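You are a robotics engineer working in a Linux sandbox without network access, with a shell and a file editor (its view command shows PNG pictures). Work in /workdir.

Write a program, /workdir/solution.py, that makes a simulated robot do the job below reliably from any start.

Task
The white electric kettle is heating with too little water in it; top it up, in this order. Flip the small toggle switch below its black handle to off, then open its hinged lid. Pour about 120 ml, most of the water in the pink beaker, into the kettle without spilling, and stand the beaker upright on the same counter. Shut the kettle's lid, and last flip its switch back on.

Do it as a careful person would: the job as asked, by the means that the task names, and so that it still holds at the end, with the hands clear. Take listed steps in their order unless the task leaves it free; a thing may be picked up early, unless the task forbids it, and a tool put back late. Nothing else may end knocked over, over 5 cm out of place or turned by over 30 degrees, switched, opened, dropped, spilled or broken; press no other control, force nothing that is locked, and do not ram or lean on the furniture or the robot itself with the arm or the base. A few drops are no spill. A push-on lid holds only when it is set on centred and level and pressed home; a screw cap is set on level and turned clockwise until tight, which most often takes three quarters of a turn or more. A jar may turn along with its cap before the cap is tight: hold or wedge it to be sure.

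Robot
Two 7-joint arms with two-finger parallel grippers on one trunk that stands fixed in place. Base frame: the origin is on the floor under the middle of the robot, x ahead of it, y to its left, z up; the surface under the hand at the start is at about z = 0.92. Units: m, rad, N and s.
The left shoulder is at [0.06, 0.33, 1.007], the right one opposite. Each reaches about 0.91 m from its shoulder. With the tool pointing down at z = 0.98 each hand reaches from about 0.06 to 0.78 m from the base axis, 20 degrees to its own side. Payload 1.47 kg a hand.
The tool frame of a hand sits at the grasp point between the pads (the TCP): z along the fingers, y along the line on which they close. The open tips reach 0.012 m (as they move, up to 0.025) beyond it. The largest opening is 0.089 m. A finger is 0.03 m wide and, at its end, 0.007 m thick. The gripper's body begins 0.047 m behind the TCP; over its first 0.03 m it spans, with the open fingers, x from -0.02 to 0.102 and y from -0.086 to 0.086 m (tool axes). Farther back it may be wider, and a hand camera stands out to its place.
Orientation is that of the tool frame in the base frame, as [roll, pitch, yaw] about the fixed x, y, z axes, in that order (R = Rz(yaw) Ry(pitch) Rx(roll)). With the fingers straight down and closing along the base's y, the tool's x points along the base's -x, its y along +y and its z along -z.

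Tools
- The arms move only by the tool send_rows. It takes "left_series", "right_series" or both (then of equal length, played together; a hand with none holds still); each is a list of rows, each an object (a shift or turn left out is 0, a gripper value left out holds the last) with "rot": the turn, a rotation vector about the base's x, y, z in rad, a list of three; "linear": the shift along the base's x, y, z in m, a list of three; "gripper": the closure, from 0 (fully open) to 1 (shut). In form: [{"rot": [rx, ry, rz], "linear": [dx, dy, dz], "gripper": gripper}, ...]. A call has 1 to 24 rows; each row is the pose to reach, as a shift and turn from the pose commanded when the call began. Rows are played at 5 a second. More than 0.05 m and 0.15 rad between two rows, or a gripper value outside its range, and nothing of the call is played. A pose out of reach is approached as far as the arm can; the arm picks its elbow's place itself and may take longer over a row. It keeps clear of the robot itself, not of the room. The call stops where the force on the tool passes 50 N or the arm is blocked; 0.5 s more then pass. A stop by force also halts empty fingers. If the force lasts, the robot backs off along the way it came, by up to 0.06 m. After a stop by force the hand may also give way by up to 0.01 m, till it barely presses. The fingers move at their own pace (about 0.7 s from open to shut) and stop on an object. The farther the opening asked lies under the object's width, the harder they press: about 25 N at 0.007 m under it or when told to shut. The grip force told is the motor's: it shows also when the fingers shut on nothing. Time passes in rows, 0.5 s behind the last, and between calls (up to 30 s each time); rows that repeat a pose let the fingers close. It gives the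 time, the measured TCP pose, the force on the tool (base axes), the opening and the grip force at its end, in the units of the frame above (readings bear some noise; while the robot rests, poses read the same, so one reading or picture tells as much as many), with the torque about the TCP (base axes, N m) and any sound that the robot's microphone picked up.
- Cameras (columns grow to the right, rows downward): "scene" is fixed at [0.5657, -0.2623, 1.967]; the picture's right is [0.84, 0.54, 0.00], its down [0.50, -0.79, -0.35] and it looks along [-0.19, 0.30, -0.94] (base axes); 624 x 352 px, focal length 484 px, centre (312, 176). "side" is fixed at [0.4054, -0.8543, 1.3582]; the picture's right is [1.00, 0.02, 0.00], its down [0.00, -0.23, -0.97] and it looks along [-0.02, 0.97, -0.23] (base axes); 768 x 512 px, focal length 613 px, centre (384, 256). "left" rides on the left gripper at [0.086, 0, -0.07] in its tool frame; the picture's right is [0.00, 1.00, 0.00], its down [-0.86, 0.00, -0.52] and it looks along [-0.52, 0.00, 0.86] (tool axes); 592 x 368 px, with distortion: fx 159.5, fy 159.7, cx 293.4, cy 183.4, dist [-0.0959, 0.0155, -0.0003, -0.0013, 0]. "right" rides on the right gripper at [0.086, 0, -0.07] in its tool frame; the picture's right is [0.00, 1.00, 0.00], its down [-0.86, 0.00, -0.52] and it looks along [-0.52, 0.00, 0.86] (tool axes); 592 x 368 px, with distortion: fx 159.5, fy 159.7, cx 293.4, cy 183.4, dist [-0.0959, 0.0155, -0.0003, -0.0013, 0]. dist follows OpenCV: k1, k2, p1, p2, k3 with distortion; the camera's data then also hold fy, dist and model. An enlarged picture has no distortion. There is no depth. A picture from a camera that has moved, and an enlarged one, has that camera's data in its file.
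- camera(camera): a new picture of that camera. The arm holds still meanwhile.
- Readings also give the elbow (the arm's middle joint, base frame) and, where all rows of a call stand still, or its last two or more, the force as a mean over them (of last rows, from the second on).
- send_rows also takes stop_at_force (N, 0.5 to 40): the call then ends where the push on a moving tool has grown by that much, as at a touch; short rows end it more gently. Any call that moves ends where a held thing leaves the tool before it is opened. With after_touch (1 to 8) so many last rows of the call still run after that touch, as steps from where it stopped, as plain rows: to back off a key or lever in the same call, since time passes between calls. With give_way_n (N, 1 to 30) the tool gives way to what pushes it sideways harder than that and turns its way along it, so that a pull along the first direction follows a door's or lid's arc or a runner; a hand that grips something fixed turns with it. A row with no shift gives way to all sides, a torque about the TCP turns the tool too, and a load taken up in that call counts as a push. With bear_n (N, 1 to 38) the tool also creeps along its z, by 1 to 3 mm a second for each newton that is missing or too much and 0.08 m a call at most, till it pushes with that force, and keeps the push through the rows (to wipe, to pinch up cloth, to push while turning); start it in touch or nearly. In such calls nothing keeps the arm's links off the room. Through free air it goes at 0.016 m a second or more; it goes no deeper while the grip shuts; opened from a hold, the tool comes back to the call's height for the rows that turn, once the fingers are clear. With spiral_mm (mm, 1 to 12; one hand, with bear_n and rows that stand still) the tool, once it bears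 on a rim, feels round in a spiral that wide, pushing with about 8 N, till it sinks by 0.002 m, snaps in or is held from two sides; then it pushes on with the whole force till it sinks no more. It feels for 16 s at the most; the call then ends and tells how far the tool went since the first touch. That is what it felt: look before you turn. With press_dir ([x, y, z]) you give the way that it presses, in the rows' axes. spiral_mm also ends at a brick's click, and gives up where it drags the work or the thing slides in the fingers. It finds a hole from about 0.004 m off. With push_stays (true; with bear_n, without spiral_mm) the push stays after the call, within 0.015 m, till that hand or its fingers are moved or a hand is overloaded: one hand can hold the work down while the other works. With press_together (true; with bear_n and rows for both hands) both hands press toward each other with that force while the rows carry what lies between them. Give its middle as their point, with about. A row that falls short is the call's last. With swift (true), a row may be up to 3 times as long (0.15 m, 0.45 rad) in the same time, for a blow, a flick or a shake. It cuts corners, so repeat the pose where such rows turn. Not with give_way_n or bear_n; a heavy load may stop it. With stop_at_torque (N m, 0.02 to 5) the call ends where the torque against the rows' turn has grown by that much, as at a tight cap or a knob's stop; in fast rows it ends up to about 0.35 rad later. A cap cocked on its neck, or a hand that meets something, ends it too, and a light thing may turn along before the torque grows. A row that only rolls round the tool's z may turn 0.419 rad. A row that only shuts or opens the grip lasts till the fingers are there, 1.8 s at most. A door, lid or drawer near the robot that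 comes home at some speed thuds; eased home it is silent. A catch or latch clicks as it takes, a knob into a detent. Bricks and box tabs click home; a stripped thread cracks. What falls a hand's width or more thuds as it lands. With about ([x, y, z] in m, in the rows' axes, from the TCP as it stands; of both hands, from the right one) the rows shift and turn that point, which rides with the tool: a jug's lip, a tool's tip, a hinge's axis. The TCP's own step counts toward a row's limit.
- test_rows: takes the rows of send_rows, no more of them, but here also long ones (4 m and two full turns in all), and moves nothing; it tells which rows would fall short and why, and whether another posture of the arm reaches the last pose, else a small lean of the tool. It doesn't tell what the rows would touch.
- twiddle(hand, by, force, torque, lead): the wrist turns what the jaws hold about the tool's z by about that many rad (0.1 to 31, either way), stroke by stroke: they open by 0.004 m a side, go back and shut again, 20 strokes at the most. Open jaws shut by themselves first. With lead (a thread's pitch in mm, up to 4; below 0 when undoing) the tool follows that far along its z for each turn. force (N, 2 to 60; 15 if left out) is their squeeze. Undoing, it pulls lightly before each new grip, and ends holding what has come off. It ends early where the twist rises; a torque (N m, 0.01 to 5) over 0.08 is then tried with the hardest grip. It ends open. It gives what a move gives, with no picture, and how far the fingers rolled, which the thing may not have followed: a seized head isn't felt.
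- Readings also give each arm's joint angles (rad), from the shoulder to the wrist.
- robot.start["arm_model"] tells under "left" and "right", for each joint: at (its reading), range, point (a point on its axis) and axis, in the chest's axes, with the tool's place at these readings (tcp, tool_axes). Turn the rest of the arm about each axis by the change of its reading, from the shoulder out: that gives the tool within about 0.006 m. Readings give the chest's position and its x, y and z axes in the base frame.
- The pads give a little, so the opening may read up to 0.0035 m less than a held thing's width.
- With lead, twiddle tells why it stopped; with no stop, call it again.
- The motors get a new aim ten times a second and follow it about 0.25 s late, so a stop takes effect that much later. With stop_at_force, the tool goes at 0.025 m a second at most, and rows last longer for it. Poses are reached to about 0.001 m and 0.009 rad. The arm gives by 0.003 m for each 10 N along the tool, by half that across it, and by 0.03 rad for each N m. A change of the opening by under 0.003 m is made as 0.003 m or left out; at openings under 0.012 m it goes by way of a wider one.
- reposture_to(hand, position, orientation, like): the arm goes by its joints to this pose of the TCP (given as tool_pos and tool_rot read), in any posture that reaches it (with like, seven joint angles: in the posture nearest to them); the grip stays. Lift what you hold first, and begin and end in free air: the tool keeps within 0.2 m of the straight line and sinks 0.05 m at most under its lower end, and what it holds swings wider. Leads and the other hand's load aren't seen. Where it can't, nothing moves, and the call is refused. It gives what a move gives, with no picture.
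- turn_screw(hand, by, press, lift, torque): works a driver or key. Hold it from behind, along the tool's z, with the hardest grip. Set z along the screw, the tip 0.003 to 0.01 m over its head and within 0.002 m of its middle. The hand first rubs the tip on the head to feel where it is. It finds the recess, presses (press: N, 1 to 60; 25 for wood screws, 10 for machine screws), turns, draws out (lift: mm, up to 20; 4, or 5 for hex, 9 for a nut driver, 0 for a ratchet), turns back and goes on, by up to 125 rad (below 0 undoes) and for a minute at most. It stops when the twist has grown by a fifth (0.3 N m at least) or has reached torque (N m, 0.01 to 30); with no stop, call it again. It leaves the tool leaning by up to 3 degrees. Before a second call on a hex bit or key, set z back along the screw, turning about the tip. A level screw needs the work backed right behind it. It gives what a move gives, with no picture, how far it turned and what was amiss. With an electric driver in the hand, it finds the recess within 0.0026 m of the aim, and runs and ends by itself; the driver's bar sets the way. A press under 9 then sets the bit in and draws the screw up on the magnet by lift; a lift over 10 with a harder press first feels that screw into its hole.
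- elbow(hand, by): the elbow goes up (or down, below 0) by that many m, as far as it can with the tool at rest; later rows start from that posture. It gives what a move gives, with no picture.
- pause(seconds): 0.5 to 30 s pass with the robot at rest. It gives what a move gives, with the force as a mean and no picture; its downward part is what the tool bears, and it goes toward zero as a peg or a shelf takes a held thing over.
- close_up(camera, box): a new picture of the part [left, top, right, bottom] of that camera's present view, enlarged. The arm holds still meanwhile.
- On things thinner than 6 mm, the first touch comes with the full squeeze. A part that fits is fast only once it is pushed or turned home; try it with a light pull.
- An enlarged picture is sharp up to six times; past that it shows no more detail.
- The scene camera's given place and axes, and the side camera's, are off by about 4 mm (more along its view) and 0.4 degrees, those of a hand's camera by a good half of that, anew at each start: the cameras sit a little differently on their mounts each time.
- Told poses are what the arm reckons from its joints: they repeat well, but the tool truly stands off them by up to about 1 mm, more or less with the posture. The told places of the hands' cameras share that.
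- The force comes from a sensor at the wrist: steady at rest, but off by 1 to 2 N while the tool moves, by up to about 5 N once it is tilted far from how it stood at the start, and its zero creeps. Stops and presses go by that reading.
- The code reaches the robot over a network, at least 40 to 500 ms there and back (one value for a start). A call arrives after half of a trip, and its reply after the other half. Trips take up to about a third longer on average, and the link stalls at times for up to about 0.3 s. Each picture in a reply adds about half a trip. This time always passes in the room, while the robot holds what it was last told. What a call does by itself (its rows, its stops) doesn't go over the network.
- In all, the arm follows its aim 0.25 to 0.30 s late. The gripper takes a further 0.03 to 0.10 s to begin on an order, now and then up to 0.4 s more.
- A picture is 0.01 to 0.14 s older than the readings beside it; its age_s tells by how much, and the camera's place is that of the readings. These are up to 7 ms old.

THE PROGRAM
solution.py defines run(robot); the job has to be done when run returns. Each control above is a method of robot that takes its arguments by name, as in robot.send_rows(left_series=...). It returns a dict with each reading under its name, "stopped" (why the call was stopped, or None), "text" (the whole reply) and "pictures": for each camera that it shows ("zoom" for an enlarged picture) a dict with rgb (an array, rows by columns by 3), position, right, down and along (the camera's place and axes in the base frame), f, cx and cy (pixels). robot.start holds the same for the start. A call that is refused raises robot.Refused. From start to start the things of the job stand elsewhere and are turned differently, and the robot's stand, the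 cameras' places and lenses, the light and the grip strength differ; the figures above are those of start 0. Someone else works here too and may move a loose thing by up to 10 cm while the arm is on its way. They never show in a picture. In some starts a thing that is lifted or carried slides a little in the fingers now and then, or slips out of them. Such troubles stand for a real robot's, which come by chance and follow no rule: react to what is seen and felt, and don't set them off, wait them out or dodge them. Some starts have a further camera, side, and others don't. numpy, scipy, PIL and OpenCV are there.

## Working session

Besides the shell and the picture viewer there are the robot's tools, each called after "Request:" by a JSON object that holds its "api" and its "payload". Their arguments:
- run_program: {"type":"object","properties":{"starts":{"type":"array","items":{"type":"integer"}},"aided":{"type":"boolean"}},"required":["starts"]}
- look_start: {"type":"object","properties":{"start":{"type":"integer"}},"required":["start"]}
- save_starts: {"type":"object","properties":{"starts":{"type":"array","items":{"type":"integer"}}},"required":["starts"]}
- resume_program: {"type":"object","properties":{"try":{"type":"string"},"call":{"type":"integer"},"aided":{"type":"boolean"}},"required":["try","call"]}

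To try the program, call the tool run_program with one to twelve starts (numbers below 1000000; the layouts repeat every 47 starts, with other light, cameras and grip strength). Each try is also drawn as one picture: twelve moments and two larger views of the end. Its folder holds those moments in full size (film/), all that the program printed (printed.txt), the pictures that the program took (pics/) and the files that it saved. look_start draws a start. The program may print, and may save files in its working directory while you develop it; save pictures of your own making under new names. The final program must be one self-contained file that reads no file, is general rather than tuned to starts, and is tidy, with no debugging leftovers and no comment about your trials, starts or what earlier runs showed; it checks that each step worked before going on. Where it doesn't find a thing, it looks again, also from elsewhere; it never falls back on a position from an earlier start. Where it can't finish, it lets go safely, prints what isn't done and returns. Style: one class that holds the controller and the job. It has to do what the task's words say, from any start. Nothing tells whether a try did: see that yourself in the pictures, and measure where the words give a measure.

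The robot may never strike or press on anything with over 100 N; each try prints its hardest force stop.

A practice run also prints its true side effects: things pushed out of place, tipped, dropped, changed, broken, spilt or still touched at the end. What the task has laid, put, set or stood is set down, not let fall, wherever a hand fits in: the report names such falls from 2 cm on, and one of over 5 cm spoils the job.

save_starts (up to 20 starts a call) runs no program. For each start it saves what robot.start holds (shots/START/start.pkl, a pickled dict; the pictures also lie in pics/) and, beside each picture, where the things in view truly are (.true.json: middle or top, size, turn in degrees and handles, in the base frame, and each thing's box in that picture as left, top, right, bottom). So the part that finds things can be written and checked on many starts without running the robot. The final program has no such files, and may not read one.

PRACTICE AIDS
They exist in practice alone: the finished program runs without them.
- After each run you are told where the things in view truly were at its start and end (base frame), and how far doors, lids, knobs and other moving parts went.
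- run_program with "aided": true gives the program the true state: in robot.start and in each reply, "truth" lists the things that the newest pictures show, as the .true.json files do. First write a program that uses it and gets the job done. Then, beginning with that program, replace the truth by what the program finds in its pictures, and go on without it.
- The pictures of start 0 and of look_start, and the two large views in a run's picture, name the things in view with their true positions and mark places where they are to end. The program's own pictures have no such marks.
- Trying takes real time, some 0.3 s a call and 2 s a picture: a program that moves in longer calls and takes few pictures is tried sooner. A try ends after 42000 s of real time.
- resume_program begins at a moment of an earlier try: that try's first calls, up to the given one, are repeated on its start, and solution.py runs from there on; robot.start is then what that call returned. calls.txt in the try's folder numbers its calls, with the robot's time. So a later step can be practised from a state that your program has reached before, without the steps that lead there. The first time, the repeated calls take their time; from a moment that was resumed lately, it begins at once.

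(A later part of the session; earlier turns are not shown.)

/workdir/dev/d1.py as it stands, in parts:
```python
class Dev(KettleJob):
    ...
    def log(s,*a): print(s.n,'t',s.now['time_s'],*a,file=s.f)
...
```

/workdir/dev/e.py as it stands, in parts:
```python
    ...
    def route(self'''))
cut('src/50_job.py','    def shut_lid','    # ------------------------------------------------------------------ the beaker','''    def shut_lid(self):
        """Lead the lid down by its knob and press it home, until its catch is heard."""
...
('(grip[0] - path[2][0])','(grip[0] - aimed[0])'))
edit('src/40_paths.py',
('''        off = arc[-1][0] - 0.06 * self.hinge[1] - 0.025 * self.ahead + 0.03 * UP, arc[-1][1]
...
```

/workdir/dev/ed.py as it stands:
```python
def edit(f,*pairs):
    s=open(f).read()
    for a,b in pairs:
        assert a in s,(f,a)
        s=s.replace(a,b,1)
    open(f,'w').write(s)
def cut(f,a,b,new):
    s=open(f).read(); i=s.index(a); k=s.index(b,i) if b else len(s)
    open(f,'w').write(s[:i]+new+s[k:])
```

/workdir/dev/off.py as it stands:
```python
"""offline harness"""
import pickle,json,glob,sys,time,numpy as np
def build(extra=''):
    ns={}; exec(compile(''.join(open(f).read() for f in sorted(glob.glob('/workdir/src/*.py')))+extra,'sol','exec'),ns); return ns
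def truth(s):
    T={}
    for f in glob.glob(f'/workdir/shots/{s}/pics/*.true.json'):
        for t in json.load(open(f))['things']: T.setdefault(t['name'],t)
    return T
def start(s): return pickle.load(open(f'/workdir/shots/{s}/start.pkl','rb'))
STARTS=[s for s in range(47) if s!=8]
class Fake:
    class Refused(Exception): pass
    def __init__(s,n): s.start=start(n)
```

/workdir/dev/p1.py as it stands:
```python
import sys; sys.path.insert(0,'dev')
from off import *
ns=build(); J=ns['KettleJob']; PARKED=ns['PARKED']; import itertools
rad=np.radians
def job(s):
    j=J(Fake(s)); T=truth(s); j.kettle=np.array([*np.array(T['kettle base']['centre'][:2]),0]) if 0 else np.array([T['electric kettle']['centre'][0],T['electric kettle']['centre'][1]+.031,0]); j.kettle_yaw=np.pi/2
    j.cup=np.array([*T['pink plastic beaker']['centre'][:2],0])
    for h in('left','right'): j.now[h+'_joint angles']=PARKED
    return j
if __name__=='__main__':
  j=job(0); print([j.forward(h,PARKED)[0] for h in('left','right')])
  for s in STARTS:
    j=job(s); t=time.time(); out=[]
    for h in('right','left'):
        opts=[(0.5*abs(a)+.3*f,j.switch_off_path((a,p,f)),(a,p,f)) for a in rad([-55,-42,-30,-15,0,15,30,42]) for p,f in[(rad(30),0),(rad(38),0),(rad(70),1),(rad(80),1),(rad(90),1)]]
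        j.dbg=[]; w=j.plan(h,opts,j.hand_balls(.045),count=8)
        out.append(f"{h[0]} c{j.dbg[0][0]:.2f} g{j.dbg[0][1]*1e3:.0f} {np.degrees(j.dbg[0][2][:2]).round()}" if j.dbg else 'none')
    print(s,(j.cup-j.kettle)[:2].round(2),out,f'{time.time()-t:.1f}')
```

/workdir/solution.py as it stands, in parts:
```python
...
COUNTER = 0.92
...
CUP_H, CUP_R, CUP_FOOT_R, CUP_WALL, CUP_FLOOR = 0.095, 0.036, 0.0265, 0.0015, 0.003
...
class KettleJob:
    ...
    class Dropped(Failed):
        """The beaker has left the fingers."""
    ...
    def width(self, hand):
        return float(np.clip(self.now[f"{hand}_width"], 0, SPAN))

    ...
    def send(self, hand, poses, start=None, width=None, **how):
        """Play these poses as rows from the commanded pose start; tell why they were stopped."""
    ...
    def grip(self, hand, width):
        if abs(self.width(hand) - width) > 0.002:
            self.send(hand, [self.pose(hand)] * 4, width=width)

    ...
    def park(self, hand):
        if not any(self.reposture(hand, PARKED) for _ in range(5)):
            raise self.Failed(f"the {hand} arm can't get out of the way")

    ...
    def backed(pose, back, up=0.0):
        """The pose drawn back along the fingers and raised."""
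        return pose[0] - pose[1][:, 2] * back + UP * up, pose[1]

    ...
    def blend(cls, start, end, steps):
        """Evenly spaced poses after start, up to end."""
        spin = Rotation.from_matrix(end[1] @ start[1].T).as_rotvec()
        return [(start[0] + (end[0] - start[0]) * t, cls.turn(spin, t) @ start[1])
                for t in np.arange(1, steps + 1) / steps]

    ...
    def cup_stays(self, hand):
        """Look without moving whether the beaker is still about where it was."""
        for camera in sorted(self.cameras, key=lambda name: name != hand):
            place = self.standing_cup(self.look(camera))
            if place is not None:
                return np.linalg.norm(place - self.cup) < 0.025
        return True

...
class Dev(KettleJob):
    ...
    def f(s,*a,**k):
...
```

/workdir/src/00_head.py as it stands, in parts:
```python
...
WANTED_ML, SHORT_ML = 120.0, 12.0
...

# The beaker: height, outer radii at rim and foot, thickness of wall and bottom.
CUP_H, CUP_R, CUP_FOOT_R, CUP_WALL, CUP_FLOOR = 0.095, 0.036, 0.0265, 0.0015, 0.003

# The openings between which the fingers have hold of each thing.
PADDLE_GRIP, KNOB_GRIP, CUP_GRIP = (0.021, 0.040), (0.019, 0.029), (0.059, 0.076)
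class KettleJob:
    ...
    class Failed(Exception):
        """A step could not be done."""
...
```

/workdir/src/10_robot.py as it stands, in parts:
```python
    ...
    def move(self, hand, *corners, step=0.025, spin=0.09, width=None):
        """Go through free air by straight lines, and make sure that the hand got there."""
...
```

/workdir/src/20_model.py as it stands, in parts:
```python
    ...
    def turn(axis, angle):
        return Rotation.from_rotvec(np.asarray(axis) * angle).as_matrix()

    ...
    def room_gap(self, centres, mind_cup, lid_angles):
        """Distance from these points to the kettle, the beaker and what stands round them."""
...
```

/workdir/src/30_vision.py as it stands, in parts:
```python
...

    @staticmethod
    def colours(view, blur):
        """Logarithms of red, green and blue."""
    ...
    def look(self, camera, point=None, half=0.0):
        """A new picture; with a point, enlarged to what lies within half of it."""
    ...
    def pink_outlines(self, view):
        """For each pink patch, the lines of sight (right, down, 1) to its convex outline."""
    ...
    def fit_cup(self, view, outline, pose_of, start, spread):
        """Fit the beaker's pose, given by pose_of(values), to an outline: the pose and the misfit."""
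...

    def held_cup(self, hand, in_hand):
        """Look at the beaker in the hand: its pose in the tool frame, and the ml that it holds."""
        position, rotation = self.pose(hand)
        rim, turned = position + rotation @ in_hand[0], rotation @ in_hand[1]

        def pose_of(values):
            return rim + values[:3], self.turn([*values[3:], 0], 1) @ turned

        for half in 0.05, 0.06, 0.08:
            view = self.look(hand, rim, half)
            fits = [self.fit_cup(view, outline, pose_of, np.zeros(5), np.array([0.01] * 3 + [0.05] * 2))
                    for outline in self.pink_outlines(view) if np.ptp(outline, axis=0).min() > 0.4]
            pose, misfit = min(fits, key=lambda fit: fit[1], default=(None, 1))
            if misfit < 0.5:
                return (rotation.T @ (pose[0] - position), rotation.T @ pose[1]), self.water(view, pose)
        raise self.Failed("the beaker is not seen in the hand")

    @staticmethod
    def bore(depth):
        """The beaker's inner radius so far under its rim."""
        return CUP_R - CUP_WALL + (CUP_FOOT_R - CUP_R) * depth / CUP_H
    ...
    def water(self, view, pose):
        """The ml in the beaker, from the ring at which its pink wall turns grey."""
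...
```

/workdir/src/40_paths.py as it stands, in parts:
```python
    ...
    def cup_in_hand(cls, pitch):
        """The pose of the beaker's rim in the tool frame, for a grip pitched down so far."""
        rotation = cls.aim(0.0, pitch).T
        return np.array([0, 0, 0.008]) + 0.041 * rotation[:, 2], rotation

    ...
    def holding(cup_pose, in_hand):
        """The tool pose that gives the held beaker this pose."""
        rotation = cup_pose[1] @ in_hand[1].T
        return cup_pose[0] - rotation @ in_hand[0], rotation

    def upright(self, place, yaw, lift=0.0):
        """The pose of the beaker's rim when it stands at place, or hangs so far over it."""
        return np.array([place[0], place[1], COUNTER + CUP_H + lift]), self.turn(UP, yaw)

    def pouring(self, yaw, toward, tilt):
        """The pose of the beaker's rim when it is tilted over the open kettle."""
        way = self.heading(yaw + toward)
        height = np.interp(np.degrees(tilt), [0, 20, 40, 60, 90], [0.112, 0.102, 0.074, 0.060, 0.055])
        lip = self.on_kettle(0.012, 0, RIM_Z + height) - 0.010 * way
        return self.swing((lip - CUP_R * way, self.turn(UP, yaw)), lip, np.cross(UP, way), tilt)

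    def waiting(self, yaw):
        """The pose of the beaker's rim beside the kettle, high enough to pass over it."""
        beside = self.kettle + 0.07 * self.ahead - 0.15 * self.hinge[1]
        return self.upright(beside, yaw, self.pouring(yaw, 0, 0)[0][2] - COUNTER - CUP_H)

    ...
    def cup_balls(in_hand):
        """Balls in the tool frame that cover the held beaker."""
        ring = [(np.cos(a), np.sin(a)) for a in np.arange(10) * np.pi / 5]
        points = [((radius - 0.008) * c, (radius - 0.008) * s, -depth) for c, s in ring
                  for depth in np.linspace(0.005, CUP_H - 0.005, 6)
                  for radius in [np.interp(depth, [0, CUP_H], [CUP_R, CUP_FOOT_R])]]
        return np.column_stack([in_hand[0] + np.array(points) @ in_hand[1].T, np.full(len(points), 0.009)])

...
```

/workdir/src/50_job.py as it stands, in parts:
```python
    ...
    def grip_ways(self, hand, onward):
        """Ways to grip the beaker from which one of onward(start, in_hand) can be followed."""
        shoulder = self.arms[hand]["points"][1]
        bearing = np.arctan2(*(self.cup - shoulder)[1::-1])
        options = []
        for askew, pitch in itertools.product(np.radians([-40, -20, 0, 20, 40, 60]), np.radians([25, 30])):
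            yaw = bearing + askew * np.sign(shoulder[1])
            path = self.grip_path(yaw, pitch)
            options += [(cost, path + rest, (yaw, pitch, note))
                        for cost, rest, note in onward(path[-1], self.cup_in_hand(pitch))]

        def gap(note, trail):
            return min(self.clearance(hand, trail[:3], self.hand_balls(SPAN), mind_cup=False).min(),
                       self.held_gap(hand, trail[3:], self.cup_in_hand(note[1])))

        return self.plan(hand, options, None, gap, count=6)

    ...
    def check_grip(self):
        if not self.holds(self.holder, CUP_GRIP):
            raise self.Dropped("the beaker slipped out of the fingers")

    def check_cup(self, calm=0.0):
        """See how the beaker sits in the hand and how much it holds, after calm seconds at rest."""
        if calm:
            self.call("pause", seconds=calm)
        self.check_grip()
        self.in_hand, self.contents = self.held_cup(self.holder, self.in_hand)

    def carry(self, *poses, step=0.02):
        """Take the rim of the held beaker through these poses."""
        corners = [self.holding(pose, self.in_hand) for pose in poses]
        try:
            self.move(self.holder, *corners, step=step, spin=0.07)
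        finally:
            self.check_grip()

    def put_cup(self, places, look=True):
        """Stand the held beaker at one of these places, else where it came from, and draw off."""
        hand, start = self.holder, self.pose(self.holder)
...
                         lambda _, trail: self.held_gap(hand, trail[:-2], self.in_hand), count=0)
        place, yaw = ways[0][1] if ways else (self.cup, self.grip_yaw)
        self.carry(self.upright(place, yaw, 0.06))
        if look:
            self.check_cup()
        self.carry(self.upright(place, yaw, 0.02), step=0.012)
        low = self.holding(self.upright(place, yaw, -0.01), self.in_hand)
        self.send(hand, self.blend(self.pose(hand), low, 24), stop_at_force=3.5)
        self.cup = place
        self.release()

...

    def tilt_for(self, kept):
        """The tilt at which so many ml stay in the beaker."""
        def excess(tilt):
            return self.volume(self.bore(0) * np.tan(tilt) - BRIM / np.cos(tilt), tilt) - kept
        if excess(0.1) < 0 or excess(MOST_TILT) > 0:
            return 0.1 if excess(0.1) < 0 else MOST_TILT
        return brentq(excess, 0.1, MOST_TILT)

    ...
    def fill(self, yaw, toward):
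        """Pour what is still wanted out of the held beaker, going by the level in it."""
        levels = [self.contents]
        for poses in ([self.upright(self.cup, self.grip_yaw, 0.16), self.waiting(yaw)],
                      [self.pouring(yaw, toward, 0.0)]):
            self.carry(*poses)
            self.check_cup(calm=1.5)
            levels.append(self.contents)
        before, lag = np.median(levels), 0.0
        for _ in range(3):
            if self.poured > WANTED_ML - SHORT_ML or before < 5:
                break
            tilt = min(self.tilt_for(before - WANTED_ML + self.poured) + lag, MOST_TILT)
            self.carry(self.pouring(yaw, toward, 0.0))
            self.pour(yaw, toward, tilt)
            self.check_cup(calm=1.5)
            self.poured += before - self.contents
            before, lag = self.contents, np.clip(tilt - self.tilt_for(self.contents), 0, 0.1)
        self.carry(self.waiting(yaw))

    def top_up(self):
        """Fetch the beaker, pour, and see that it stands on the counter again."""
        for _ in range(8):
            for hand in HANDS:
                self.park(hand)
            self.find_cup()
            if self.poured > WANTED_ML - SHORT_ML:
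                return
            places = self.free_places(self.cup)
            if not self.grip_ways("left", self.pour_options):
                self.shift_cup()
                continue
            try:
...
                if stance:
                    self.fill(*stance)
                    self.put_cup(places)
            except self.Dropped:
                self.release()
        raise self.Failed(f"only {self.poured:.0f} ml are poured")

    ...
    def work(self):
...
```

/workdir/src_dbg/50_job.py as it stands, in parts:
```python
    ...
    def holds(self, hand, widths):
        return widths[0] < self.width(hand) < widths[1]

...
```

```bash
cd /workdir; cp dev/t.py dev/h.py; cat > dev/t.py <<'E'
import sys,re; sys.path.insert(0,'dev')
from ed import *
cut('src/30_vision.py','    def held_cup(','    @staticmethod\n    def bore','''    def held_cup(self, hand, in_hand):
        """Look at the beaker in the hand: its pose in the tool frame, and the ml that it holds."""
        position, rotation = self.pose(hand)
        guess = position + rotation @ in_hand[0], rotation @ in_hand[1]

        def pose_of(values):
            return guess[0] + values[:3], self.turn([*values[3:], 0], 1) @ guess[1]

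        for half in 0.05, 0.06, 0.08, 0.06, 0.07:
            view = self.look(hand, guess[0], half)
            fits = [self.fit_cup(view, outline, pose_of, np.zeros(5), np.array([0.01] * 3 + [0.05] * 2))
                    for outline in self.pink_outlines(view) if np.ptp(outline, axis=0).min() > 0.4]
            pose, misfit = min(fits, key=lambda fit: fit[1], default=(guess, 1))
            if misfit < 0.5 and np.linalg.norm(pose[1][:, 2] - guess[1][:, 2]) < 0.07:
                return (rotation.T @ (pose[0] - position), rotation.T @ pose[1]), self.water(view, pose)
            if misfit < 1:
                guess = pose
        raise self.Failed("the beaker is not seen in the hand")

''')
cut('src/50_job.py','    def carry(','    def put_cup','''    def sits_well(self):
        """Whether the beaker still sits deep and straight enough in the fingers to be poured from."""
        rim, axis = self.in_hand[0], self.in_hand[1][:, 2]
        return rim @ axis > 0.02 and axis @ self.cup_in_hand(np.mean(CUP_PITCHES))[1][:, 2] > np.cos(0.25)

    def carry(self, *poses, step=0.02):
        """Take the rim of the held beaker through these poses; begin anew if a slide stops that."""
        sat = self.in_hand
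        try:
            self.move(self.holder, *[self.holding(pose, sat) for pose in poses], step=step, spin=0.07)
        except self.Failed:
            self.check_cup()
            if np.linalg.norm(self.in_hand[0] - sat[0]) < 0.005:
                raise
            self.carry(*poses, step=step)
        self.check_grip()

''')
edit('src/00_head.py',('CUP_H, CUP_R, CUP_FOOT_R, CUP_WALL, CUP_FLOOR = 0.095, 0.036, 0.0265, 0.0015, 0.003\n','CUP_H, CUP_R, CUP_FOOT_R, CUP_WALL, CUP_FLOOR = 0.095, 0.036, 0.0265, 0.0015, 0.003\nCUP_PITCHES = np.radians([25, 30])\n'),
 ('# The beaker: height, outer radii at rim and foot, thickness of wall and bottom.','# The beaker: height, outer radii at rim and foot, thickness of wall and bottom, and how far down\n# the fingers may point when they take it.'))
edit('src/50_job.py',('np.radians([-40, -20, 0, 20, 40, 60]), np.radians([25, 30])','np.radians([-40, -20, 0, 20, 40, 60]), CUP_PITCHES'),
('''                      [self.pouring(yaw, toward, 0.0)]):
            self.carry(*poses)
''','''                      [self.pouring(yaw, toward, 0.0)]):
            if not self.sits_well():
                return
            self.carry(*poses)
'''),
('if self.poured > WANTED_ML - SHORT_ML or before < 5:','if self.topped_up() or not self.sits_well():'),
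('            if self.poured > WANTED_ML - SHORT_ML:\n','            if self.topped_up():\n'),
('    def tilt_for(','''    def topped_up(self):
        """Whether enough is poured, or all that there was."""
        return self.poured > WANTED_ML - SHORT_ML or (self.poured > 0 and self.contents < 5)

    def tilt_for('''))
E
python3 dev/t.py; python3 dev/h.py | tail -4; sed -n '/def take_cup/,/# -* the job/p' src/50_job.py
```

```text
(0, 0.2) (5, 0) (5, 0) (6, 0) (3, 0) (3, 0) (3, 0) (4, 0) (5, 0) (4, 0) (2, 0) (2, 0) (3, 0) (5, 0) (6, 0) (5, 0) (4, 0) (4, 0) (4, 0)
(0, -0.2) (5, 0) (5, 0) (6, 0) (3, 0) (3, 0) (3, 0) (4, 0) (5, 0) (4, 0) (2, 0) (2, 0) (3, 0) (5, 0) (5, 8) (5, 0) (4, 0) (4, 0) (4, 0)
(0.02, 0.3) (5, 0) (5, 0) (6, 0) (3, 0) (3, 0) (3, 0) (4, 0) (5, 0) (4, 1) (2, 0) (2, 0) (3, 0) (5, 0) (6, 0) (5, 0) (4, 0) (4, 0) (4, 0)
(0.02, -0.3) (5, 0) (5, 0) (6, 0) (3, 0) (3, 0) (3, 0) (4, 0) (5, 0) (4, 0) (2, 0) (2, 0) (3, 0) (5, 0) (6, 0) (5, 0) (4, 0) (4, 0) (4, 0)
    def take_cup(self, hand, onward):
        """Close in on the beaker, looking at each stop, and lift it. Give the way's note, or None."""
        self.grip(hand, SPAN)
        yaw, pitch, note = self.begin(hand, partial(self.grip_ways, hand, onward))
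        for stop, leeway in enumerate([0.03, 0.015, 0.008]):
            place = self.standing_cup(self.look(hand, self.upright(self.cup, 0, -0.02)[0], 0.065))
            if place is None or np.linalg.norm(place - self.cup) > leeway:
                self.move(hand, *self.grip_path(yaw, pitch)[min(stop, 1)::-1], step=0.015)
                if place is None:
                    self.park(hand)
                return None
            self.cup = place
            goal = self.grip_path(yaw, pitch)[min(stop + 1, 2)]
            if np.linalg.norm(goal[0] - self.pose(hand)[0]) > 0.002:
                self.move(hand, goal, step=0.015)
        self.holder, self.in_hand, self.grip_yaw = hand, self.cup_in_hand(pitch), yaw
        if not self.pinch(hand, CUP_GRIP):
            raise self.Dropped("the beaker is not between the fingers")
        self.carry(self.upright(self.cup, yaw, 0.06), step=0.012)
        self.check_cup()
        return note

    def check_grip(self):
        if not self.holds(self.holder, CUP_GRIP):
            raise self.Dropped("the beaker slipped out of the fingers")

    def check_cup(self, calm=0.0):
        """See how the beaker sits in the hand and how much it holds, after calm seconds at rest."""
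        if calm:
            self.call("pause", seconds=calm)
        self.check_grip()
        self.in_hand, self.contents = self.held_cup(self.holder, self.in_hand)

    def sits_well(self):
        """Whether the beaker still sits deep and straight enough in the fingers to be poured from."""
        rim, axis = self.in_hand[0], self.in_hand[1][:, 2]
        return rim @ axis > 0.02 and axis @ self.cup_in_hand(np.mean(CUP_PITCHES))[1][:, 2] > np.cos(0.25)

    def carry(self, *poses, step=0.02):
        """Take the rim of the held beaker through these poses; begin anew if a slide stops that."""
        sat = self.in_hand
        try:
            self.move(self.holder, *[self.holding(pose, sat) for pose in poses], step=step, spin=0.07)
        except self.Failed:
            self.check_cup()
            if np.linalg.norm(self.in_hand[0] - sat[0]) < 0.005:
                raise
            self.carry(*poses, step=step)
        self.check_grip()

    def put_cup(self, places, look=True):
        """Stand the held beaker at one of these places, else where it came from, and draw off."""
        hand, start = self.holder, self.pose(self.holder)
        ways = self.plan(hand, list(self.put_options(hand, places, start, self.in_hand)), None,
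                         lambda _, trail: self.held_gap(hand, trail[:-2], self.in_hand), count=0)
        place, yaw = ways[0][1] if ways else (self.cup, self.grip_yaw)
        self.carry(self.upright(place, yaw, 0.06))
        if look:
            self.check_cup()
        self.carry(self.upright(place, yaw, 0.02), step=0.012)
        low = self.holding(self.upright(place, yaw, -0.01), self.in_hand)
        self.send(hand, self.blend(self.pose(hand), low, 24), stop_at_force=3.5)
        self.cup = place
        self.release()

    def release(self):
        hand, self.holder, self.in_hand = self.holder, None, None
        self.draw_off(hand, SPAN)

    def shift_cup(self):
        """Stand the beaker where it is off the switch and within the left hand's reach."""
        places = self.free_places(self.kettle)
        for hand in HANDS:
            if not places or hand == "right":
                self.park("left")
                places = self.free_places(self.kettle)
            onward = partial(self.put_options, hand, places[:2])
            if self.grip_ways(hand, onward):
                break
        else:
            raise self.Failed("the beaker can't be moved out of the way")
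        try:
            if self.take_cup(hand, onward):
                self.put_cup(places)
        except self.Dropped:
            self.release()

    # ------------------------------------------------------------------ the water

    def topped_up(self):
        """Whether enough is poured, or all that there was."""
        return self.poured > WANTED_ML - SHORT_ML or (self.poured > 0 and self.contents < 5)

    def tilt_for(self, kept):
        """The tilt at which so many ml stay in the beaker."""
        def excess(tilt):
            return self.volume(self.bore(0) * np.tan(tilt) - BRIM / np.cos(tilt), tilt) - kept
        if excess(0.1) < 0 or excess(MOST_TILT) > 0:
            return 0.1 if excess(0.1) < 0 else MOST_TILT
        return brentq(excess, 0.1, MOST_TILT)

    def pour(self, yaw, toward, tilt):
        """Tilt the beaker over the kettle in one brisk go, let it run, and right it again."""
        tilts = np.linspace(0, tilt, 1 + int(np.ceil(tilt / POUR_STEP)))
        tilts = [*tilts[1:], *[tilt] * POUR_HOLD, *np.linspace(tilt, 0, 13)[1:]]
        rows = [self.holding(self.pouring(yaw, toward, angle), self.in_hand) for angle in tilts]
        if self.send(self.holder, rows):
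            self.carry(self.pouring(yaw, toward, 0.0), step=0.01)

    def fill(self, yaw, toward):
        """Pour what is still wanted out of the held beaker, going by the level in it."""
        levels = [self.contents]
        for poses in ([self.upright(self.cup, self.grip_yaw, 0.16), self.waiting(yaw)],
                      [self.pouring(yaw, toward, 0.0)]):
            if not self.sits_well():
                return
            self.carry(*poses)
            self.check_cup(calm=1.5)
            levels.append(self.contents)
        before, lag = np.median(levels), 0.0
        for _ in range(3):
            if self.topped_up() or not self.sits_well():
                break
            tilt = min(self.tilt_for(before - WANTED_ML + self.poured) + lag, MOST_TILT)
            self.carry(self.pouring(yaw, toward, 0.0))
            self.pour(yaw, toward, tilt)
            self.check_cup(calm=1.5)
            self.poured += before - self.contents
            before, lag = self.contents, np.clip(tilt - self.tilt_for(self.contents), 0, 0.1)
        self.carry(self.waiting(yaw))

    def top_up(self):
        """Fetch the beaker, pour, and see that it stands on the counter again."""
        for _ in range(8):
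            for hand in HANDS:
                self.park(hand)
            self.find_cup()
            if self.topped_up():
                return
            places = self.free_places(self.cup)
            if not self.grip_ways("left", self.pour_options):
                self.shift_cup()
                continue
            try:
                stance = self.take_cup("left", self.pour_options)
                if stance:
                    self.fill(*stance)
                    self.put_cup(places)
            except self.Dropped:
                self.release()
        raise self.Failed(f"only {self.poured:.0f} ml are poured")

    # ------------------------------------------------------------------ the job
```

```bash
cd /workdir; cat > dev/t.py <<'E'
import sys,re; sys.path.insert(0,'dev')
from p1 import *
j=job(0); j.lid_angle=ns['LID_OPEN']; j.cup=None; ih=j.cup_in_hand(rad(25))
for yaw,tw in (-165,-60),(-150,-45),(-135,-75):
  for slide in 0,.016:
    out=[]
    for t in range(0,90,8):
        p,R=j.pouring(rad(yaw)+j.kettle_yaw,rad(tw),rad(t)); b=j.cup_balls((p-slide*R[:,2],R))
        out.append(round(1e3*(j.room_gap(b[:,:3],False,j.lid_angle)-b[:,3]).min()))
    print(yaw,tw,slide,out)
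print([(v,round(np.degrees(j.tilt_for(v)))) for v in (200,180,150,120,90,60,30)])
E
python3 dev/t.py
```

```text
Traceback (most recent call last):
  File "/workdir/dev/t.py", line 9, in <module>
    out.append(round(1e3*(j.room_gap(b[:,:3],False,j.lid_angle)-b[:,3]).min()))
                          ~~~~~~~~~~^^^^^^^^^^^^^^^^^^^^^^^^^^^
  File "sol", line 406, in room_gap
ValueError: setting an array element with a sequence. The requested array has an inhomogeneous shape after 1 dimensions. The detected shape was (10,) + inhomogeneous part.
```

```bash
cd /workdir; sed -i 's/room_gap(b\[:,:3\]/room_gap(b[None,:,:3]/' dev/t.py; python3 dev/t.py
```

```text
-165 -60 0 [13, 12, 13, 15, 19, 25, 31, 36, 41, 46, 42, 38]
-165 -60 0.016 [-3, -4, 0, 11, 18, 24, 29, 35, 40, 46, 52, 50]
-150 -45 0 [13, 12, 13, 12, 12, 15, 24, 30, 37, 45, 52, 55]
-150 -45 0.016 [-3, -4, -2, 0, 9, 14, 22, 28, 35, 44, 50, 54]
-135 -75 0 [13, 12, 13, 14, 16, 20, 28, 33, 40, 46, 51, 47]
-135 -75 0.016 [-3, -4, -1, 5, 15, 19, 26, 31, 38, 45, 51, 54]
[(200, 33), (180, 40), (150, 50), (120, 57), (90, 63), (60, 69), (30, 77)]
```

```bash
cd /workdir; cat > dev/t.py <<'E'
import sys,re; sys.path.insert(0,'dev')
from ed import *
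edit('src/40_paths.py',('[0.112, 0.102, 0.074, 0.060, 0.055]','[0.122, 0.112, 0.076, 0.060, 0.055]'))
edit('src/50_job.py',
('''        self.check_cup()
        return note
''','''        self.check_cup()
        if self.sits_well():
            return note
        self.stand_cup(self.cup, yaw)
        return None
'''),
('''        self.in_hand, self.contents = self.held_cup(self.holder, self.in_hand)
''','''        self.in_hand, self.contents = self.held_cup(self.holder, self.in_hand)
        position, rotation = self.pose(self.holder)
        if (position + rotation @ self.in_hand[0])[2] < COUNTER + CUP_H + 0.006:
            raise self.Dropped("the beaker has slid down onto the counter")
'''),
('''            self.check_cup()
        self.carry(self.upright(place, yaw, 0.02), step=0.012)
        low = self.holding(self.upright(place, yaw, -0.01), self.in_hand)
        self.send(hand, self.blend(self.pose(hand), low, 24), stop_at_force=3.5)
''','''            self.check_cup()
        self.stand_cup(place, yaw)

    def stand_cup(self, place, yaw):
        """Lower the held beaker until it is felt to touch the counter, and let go of it."""
        self.carry(self.upright(place, yaw, 0.02), step=0.012)
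        low = self.holding(self.upright(place, yaw, -0.01), self.in_hand)
        self.send(self.holder, self.blend(self.pose(self.holder), low, 24), stop_at_force=3.5)
'''),
('''        """Stand the held beaker at one of these places, else where it came from, and draw off."""''','''        """Stand the held beaker at one of these places, else where it came from."""'''),
('''        levels = [self.contents]
        for poses in ([self.upright(self.cup, self.grip_yaw, 0.16), self.waiting(yaw)],
                      [self.pouring(yaw, toward, 0.0)]):
            if not self.sits_well():
                return
            self.carry(*poses)
            self.check_cup(calm=1.5)
            levels.append(self.contents)
        before, lag = np.median(levels), 0.0
''','''        levels = [self.contents]
        for poses in ([self.upright(self.cup, self.grip_yaw, 0.16), self.waiting(yaw)],
                      [self.pouring(yaw, toward, 0.0)]):
            if self.sits_well():
                self.carry(*poses)
                self.check_cup(calm=1.5)
                levels.append(self.contents)
        before, lag = np.median(levels), 0.0
'''))
E
python3 dev/t.py; cat > dev/inj.py <<'E'
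class Inj(Dev):
    """faked troubles, to exercise the recovery paths"""
    wrong=[(-.05,-.07,0),(.02,.03,0),(.012,0,0)]; drops=[.06,.025]
    def take_cup(s,hand,onward):
        if s.wrong: s.cup=s.cup+s.wrong.pop(0)
        return super().take_cup(hand,onward)
    def carry(s,*poses,step=.02):
        if s.drops and step==.012 and s.pose(s.holder)[0][2]<.99 and poses[0][0][2]>1.06:
            h=s.holder; up=s.drops.pop(0); p=s.pose(h)
            s.send(h,[s.backed(p,0,.004)]*2); s.grip(h,.08); s.move(h,s.backed(p,0,up),step=.012); s.grip(h,.053); s.log('faked drop',s.width(h))
        return super().carry(*poses,step=step)
def run(robot): Inj(robot).work()
E
cat src/*.py dev/d1.py dev/inj.py > solution.py; python3 -m py_compile solution.py
```

```text
(no output)
```

Request:
{"api": "run_program", "payload": {"starts": [8153,8953], "aided": true}}

```text
start 8153: the program ran to its end; ended at 327 s after 171 calls; force stops 0; side effects: none; picture: runs/025_start8153/film.png
truly, at the start (base frame, m): electric kettle switch middle [0.564, 0.063, 0.949], turned to 14.0 degrees (shut 0.0, open 14.0); electric kettle lid middle [0.661, 0.115, 1.135], turned to -0.0 degrees (shut 0.0, open 82.0); pink plastic beaker middle [0.469, -0.134, 0.968], turned 23.0 degrees; electric kettle middle [0.66, 0.087, 1.034], turned -90.0 degrees; street counter top [0.4, 0.25, 0.92], turned 90.0 degrees; bread roll middle [0.396, 0.218, 0.944]; bread roll middle [0.401, 0.145, 0.944]; enamel plate middle [0.4, 0.18, 0.929], turned 90.0 degrees
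truly, at the end (base frame, m): electric kettle switch middle [0.566, 0.057, 0.949], turned to 14.0 degrees (shut 0.0, open 14.0); electric kettle lid middle [0.66, 0.112, 1.135], turned to -0.0 degrees (shut 0.0, open 82.0); pink plastic beaker middle [0.442, -0.128, 0.968], turned 22.0 degrees; electric kettle middle [0.66, 0.084, 1.034], turned -88.0 degrees; street counter top [0.4, 0.25, 0.92], turned 90.0 degrees
truly, parts that move: electric kettle switch turns from 0 (shut) to 14 (open) degrees: 14 at the start, -0 to 14 on the way, 14 at the end; electric kettle lid turns from 0 (shut) to 82 (open) degrees: -0 at the start, -0 to 81.8 on the way, -0 at the end; sandwich press switch turns from -7 (shut) to 7 (open) degrees: -7 at the start, -7 to -7 on the way, -7 at the end; coffee maker switch turns from 0 (shut) to 44 (open) degrees: -0 at the start, -0 to -0 on the way, -0 at the end; third street counter drawer slides from 0 (shut) to 370 (open) mm: 0 at the start, 0 to 0 on the way, 0 at the end; sandwich press lid turns from 0 (shut) to 100 (open) degrees: -0 at the start, -0 to -0 on the way, -0 at the end; fourth street counter drawer slides from 0 (shut) to 370 (open) mm: 0 at the start, 0 to 0 on the way, 0 at the end; lowest louvre of the street window turns from 0 (shut) to 70 (open) degrees: 35 at the start, 35 to 35 on the way, 35 at the end
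off 34.6
54 take_cup None
60 take_cup None
77 take_cup Dropped('the beaker slipped out of the fingers')
97 slid [ 0.0078  0.0021 -0.001 ]
101 take_cup None
Done: 124 ml poured.

start 8953: the program ran to its end; ended at 351 s after 164 calls; force stops 0; side effects: none; picture: runs/025_start8953/film.png
truly, at the start (base frame, m): electric kettle switch middle [0.564, 0.063, 0.949], turned to 14.0 degrees (shut 0.0, open 14.0); electric kettle lid middle [0.661, 0.115, 1.135], turned to -0.0 degrees (shut 0.0, open 82.0); pink plastic beaker middle [0.458, -0.128, 0.968], turned -175.0 degrees; electric kettle middle [0.66, 0.087, 1.034], turned -90.0 degrees; street counter top [0.4, 0.25, 0.92], turned 90.0 degrees; bread roll middle [0.401, 0.145, 0.944]; bread roll middle [0.396, 0.218, 0.944]; enamel plate middle [0.4, 0.18, 0.929], turned 90.0 degrees
truly, at the end (base frame, m): electric kettle switch middle [0.564, 0.06, 0.949], turned to 14.0 degrees (shut 0.0, open 14.0); electric kettle lid middle [0.658, 0.115, 1.135], turned to -0.0 degrees (shut 0.0, open 82.0); pink plastic beaker middle [0.44, -0.132, 0.968], turned -178.0 degrees; electric kettle middle [0.659, 0.087, 1.034], turned -88.0 degrees; street counter top [0.4, 0.25, 0.92], turned 90.0 degrees
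truly, parts that move: electric kettle switch turns from 0 (shut) to 14 (open) degrees: 14 at the start, -0 to 14 on the way, 14 at the end; electric kettle lid turns from 0 (shut) to 82 (open) degrees: -0 at the start, -0 to 81.8 on the way, -0 at the end; lowest louvre of the street window turns from 0 (shut) to 70 (open) degrees: 35 at the start, 35 to 35 on the way, 35 at the end; second louvre of the street window turns from 0 (shut) to 70 (open) degrees: 35 at the start, 35 to 35 on the way, 35 at the end; sandwich press switch turns from -7 (shut) to 7 (open) degrees: -7 at the start, -7 to -7 on the way, -7 at the end; coffee maker switch turns from 0 (shut) to 44 (open) degrees: -0 at the start, -0 to -0 on the way, -0 at the end; third street counter drawer slides from 0 (shut) to 370 (open) mm: 0 at the start, 0 to 0 on the way, 0 at the end; sandwich press lid turns from 0 (shut) to 100 (open) degrees: -0 at the start, -0 to -0 on the way, -0 at the end
off 37.0
53 take_cup None
58 take_cup None
73 take_cup Dropped('the beaker slipped out of the fingers')
93 slid [0.0136 0.0011 0.0041]
97 take_cup None
Done: 125 ml poured.
```

```bash
cd /workdir; cat src/*.py > solution.py; python3 -m py_compile solution.py; wc -l solution.py; python3 - <<'E'
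import re,ast
s=open('solution.py').read(); t=ast.parse(s)
names=[n.id for a in t.body if isinstance(a,ast.Assign) for tg in a.targets for n in ast.walk(tg) if isinstance(n,ast.Name)]
names+=[f.name for c in t.body if isinstance(c,ast.ClassDef) for f in c.body if isinstance(f,ast.FunctionDef)]
print('unused',[n for n in names if len(re.findall(r'\b'+n+r'\b',s))<2])
print('long',[i+1 for i,l in enumerate(s.split('\n')) if len(l)>110])
print([l for l in s.split('\n') if '#' in l and '-----' not in l and not l.startswith('#')])
E
sed -n '1,/def held_gap/p' src/50_job.py; sed -n '/the job$/,$p' src/50_job.py
```

```text
1330 solution.py
unused ['__init__']
long []
['        self.felt_off = np.zeros(3)  # from where the kettle is seen to where it is felt', '        low[5], high[5], high[3] = -1.25, 2.65, 2.66  # wrist not folded up, elbow not straight', "                # Kept free for the wall and for the appliances in the kettle's row.", '                arm[..., 2] - arm_r - COUNTER - 0.05]  # low things lie about on the counter', '        gaps.append(np.hypot(both[..., 0] + 0.095, both[..., 1]) - both_r - 0.045)  # the trunk', '            bright = rosy & (red > np.percentile(red[patch], 85) - 0.75)  # not its gleam on the fingers', '        for height in np.linspace(0, CUP_H, 4):  # what the beaker itself hides counts as bare', '            if part in ("foot", "base", "paddle"):  # these can lie behind the kettle\'s body', '        overlap = -0.008 if askew else 0.002  # held askew over its length, it would turn the kettle', '        def gap(_, trail):  # more room is kept from the beaker than from the fixed things']
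    # ------------------------------------------------------------------ the switch

    def switch_ways(self, hand, on):
        """This hand's ways to flip the switch."""
        stances = itertools.product(np.radians([-28, -14, 0, 14, 28]), np.radians([30, 38]))
        options = [(bool(askew) + 0.5 * abs(askew), self.switch_path((askew, pitch), on), (askew, pitch))
                   for askew, pitch in stances]
        balls = self.hand_balls(AJAR)

        def gap(_, trail):  # more room is kept from the beaker than from the fixed things
            tool, radii = self.body(hand, trail, balls)[1]
            to_cup = self.outside(np.linalg.norm((tool - self.cup)[..., :2], axis=-1) - CUP_R,
                                  tool[..., 2] - COUNTER - CUP_H)
            return min(self.clearance(hand, trail, balls).min() - 0.003, (to_cup - radii).min() - 0.02)

        return self.plan(hand, options, balls, gap, count=8)

    def flip(self, on):
        """Pinch the paddle and turn it about its pivot, until the lamp shows that it is flipped."""
        beyond = np.radians(2)
        for _ in range(8):
            if self.lit == on:
                return
            self.find_cup()
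            costs = {hand: ways[0][0] for hand in HANDS if (ways := self.switch_ways(hand, on))}
            if not costs:
                self.shift_cup()
                continue
            hand = min(costs, key=costs.get)
            self.park(OTHER[hand])
            path = self.switch_path(self.begin(hand, partial(self.switch_ways, hand, on)), on)
            if not self.cup_stays(hand):
                continue
            self.move(hand, path[3], width=AJAR)
            if self.feel_to(hand, path[5]) and self.pinch(hand, PADDLE_GRIP):
                start, angle = self.pose(hand), (SWITCH_THROW + beyond) * (1 if on else -1)
                turns = np.linspace(0.1, 1, 10) * angle
                self.send(hand, [self.swing(start, *self.pivot[::2], turn) for turn in turns],
                          stop_at_force=35)
                beyond += np.radians(3)
            self.draw_off(hand, AJAR)
            self.inspect()
        if self.lit != on:
            raise self.Failed("the switch does not flip")

    # ------------------------------------------------------------------ the lid

    def to_knob(self):
        """Open the right hand's fingers round the knob; tell whether they got there."""
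        order = -1 if self.lid_angle else 1
        options = []
        for yaw, pitch in itertools.product(np.radians([-10, 0, 10, 20]), np.radians([20, 25, 35])):
            path = self.lid_path(yaw, pitch)[::order]
            options.append((abs(yaw - 0.17) + 2 * abs(pitch - 0.44), path, path))
        balls, angles = self.hand_balls(AJAR, fingers=False), LID_ANGLES[::order]

        def gap(_, trail):
            return self.clearance("right", trail, balls, lid_angles=angles).min()

        self.grip("right", AJAR)
        path = self.begin("right", partial(self.plan, "right", options, balls, gap))
        self.move("right", path[1])
        return self.feel_to("right", path[2])

    def over_spout(self):
        """Bring the left hand's shut fingers just over the tip of the spout; give their pose on it."""
        options = []
        for yaw, pitch in itertools.product(np.radians([-35, -45, -55]), np.radians([20, 30])):
            pose = self.spout_pose(yaw, pitch)
            options.append((0, [self.backed(pose, 0.05, 0.07), self.backed(pose, 0.05, 0.02), pose], pose))
        self.grip("left", 0.0)
        pose = self.begin("left", partial(self.plan, "left", options, self.hand_balls(0.0, fingers=False)))
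        self.move("left", self.backed(pose, 0.05, 0.02), self.backed(pose, 0, 0.008), step=0.012)
        return pose

    def swing_lid(self, grip, first, last, step, **how):
        """Turn the held knob about the hinge between these angles from the pose grip."""
        angles = np.linspace(first, last, 1 + int(np.ceil(abs(last - first) / step)))
        start, *rows = [self.swing(grip, *self.hinge, angle) for angle in angles]
        stopped = self.send("right", rows, start, **how)
        return not stopped and self.holds("right", KNOB_GRIP)

    def open_lid(self):
        """The left hand holds the kettle down while the right one pulls the lid out of its catch."""
        for push in 18, 26, 34:
            if self.lid_angle:
                return
            free = False
            if self.to_knob():
                aimed = self.pose("right")
                spout = self.over_spout()
                unloaded = self.force("left")
                self.press("left", push, rows=12, push_stays=True)
                if (self.force("left") - unloaded)[2] > 0.5 * push and self.pinch("right", KNOB_GRIP):
                    grip, idle = self.pose("right"), self.force("right")
                    off = grip[1][:, 1] * (1 - UP) * ((grip[0] - aimed[0]) @ grip[1][:, 1])
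                    self.kettle, self.felt_off = self.kettle + off, self.felt_off + off
                    free = (self.swing_lid(grip, 0, 0.4, 0.025, stop_at_force=min(push + 5, 38))
                            and np.linalg.norm(self.force("right") - idle) < 9)
                    if not free:
                        self.move("right", grip, step=0.004)
                        self.grip("right", AJAR)
                self.lift_off("left")
                self.move("left", self.backed(spout, 0.08, 0.05))
            if free:
                self.lid_angle = LID_OPEN
                self.swing_lid(grip, 0.4, LID_OPEN - 0.03, 0.07)
            self.draw_off("right", AJAR)
            self.inspect()
        if not self.lid_angle:
            raise self.Failed("the lid does not open")

    def shut_lid(self):
        """Lead the lid down by its knob and press it home, until its catch is heard."""
        clicks = self.clicks
        for _ in range(3):
            held = self.to_knob() and self.pinch("right", KNOB_GRIP)
            if held and self.lid_angle:
                held = self.swing_lid(self.pose("right"), 0, 0.04 - LID_OPEN, 0.06)
            if held:
                for push in 12, 20, 29, 38:
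                    self.press("right", push)
                    if self.clicks > clicks:
                        break
                self.press("right", 8)
                self.grip("right", AJAR)
                self.lift_off("right")
            self.draw_off("right", AJAR)
            self.inspect()
            if self.clicks > clicks and not self.lid_angle:
                return
        raise self.Failed("the lid does not click shut")

    # ------------------------------------------------------------------ the beaker

    def held_gap(self, hand, trail, in_hand):
    # ------------------------------------------------------------------ the job

    def let_go(self):
        """After a failure: stand the beaker down, open the fingers and draw the hands off."""
        def attempt(step, *arguments):
            try:
                step(*arguments)
            except (self.Failed, self.robot.Refused) as why:
                print(f"While letting go: {why}.")

        if self.holder:
            attempt(self.put_cup, [], False)
        for hand in HANDS:
            if hand != self.holder:
                if 0.003 < self.width(hand) < 0.04:
                    attempt(self.grip, hand, AJAR)
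                if self.pose(hand)[0][2] < COUNTER + 0.33:
                    attempt(self.move, hand, self.backed(self.pose(hand), 0.06, 0.05))
                attempt(self.park, hand)

    def work(self):
        steps = [("find the kettle", self.find_kettle),
                 ("switch the kettle off", lambda: self.flip(on=False)),
                 ("open its lid", self.open_lid),
                 ("pour the water in and stand the beaker down", self.top_up),
                 ("shut the lid", self.shut_lid),
                 ("switch the kettle on", lambda: self.flip(on=True))]
        for done, (_, step) in enumerate(steps):
            try:
                step()
            except (self.Failed, self.robot.Refused) as why:
                self.let_go()
                print(f"Stopped because {why}. Not done: {'; '.join(name for name, _ in steps[done:])}.")
                return
        print(f"Done: {self.poured:.0f} ml poured.")


def run(robot):
    KettleJob(robot).work()
```

```bash
cd /workdir; python3 - <<'E'
import sys; sys.path.insert(0,'dev')
from ed import *
edit('src/50_job.py',("            if not self.cup_stays(hand):\n","            if not self.cup_stays(hand):\n                self.park(hand)\n"))
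L=[24,26,27,28,29,31,32,35,36,37,39,42,44,45,46,1,19,21]
print([47*(500+1013*i)+l for i,l in enumerate(L)])
E
cat src/*.py > solution.py; python3 -m py_compile solution.py; cp solution.py dev/final_a.py
```

```text
[23524, 71137, 118749, 166361, 213973, 261586, 309198, 356812, 404424, 452036, 499649, 547263, 594876, 642488, 690100, 737666, 785295, 832908]
```

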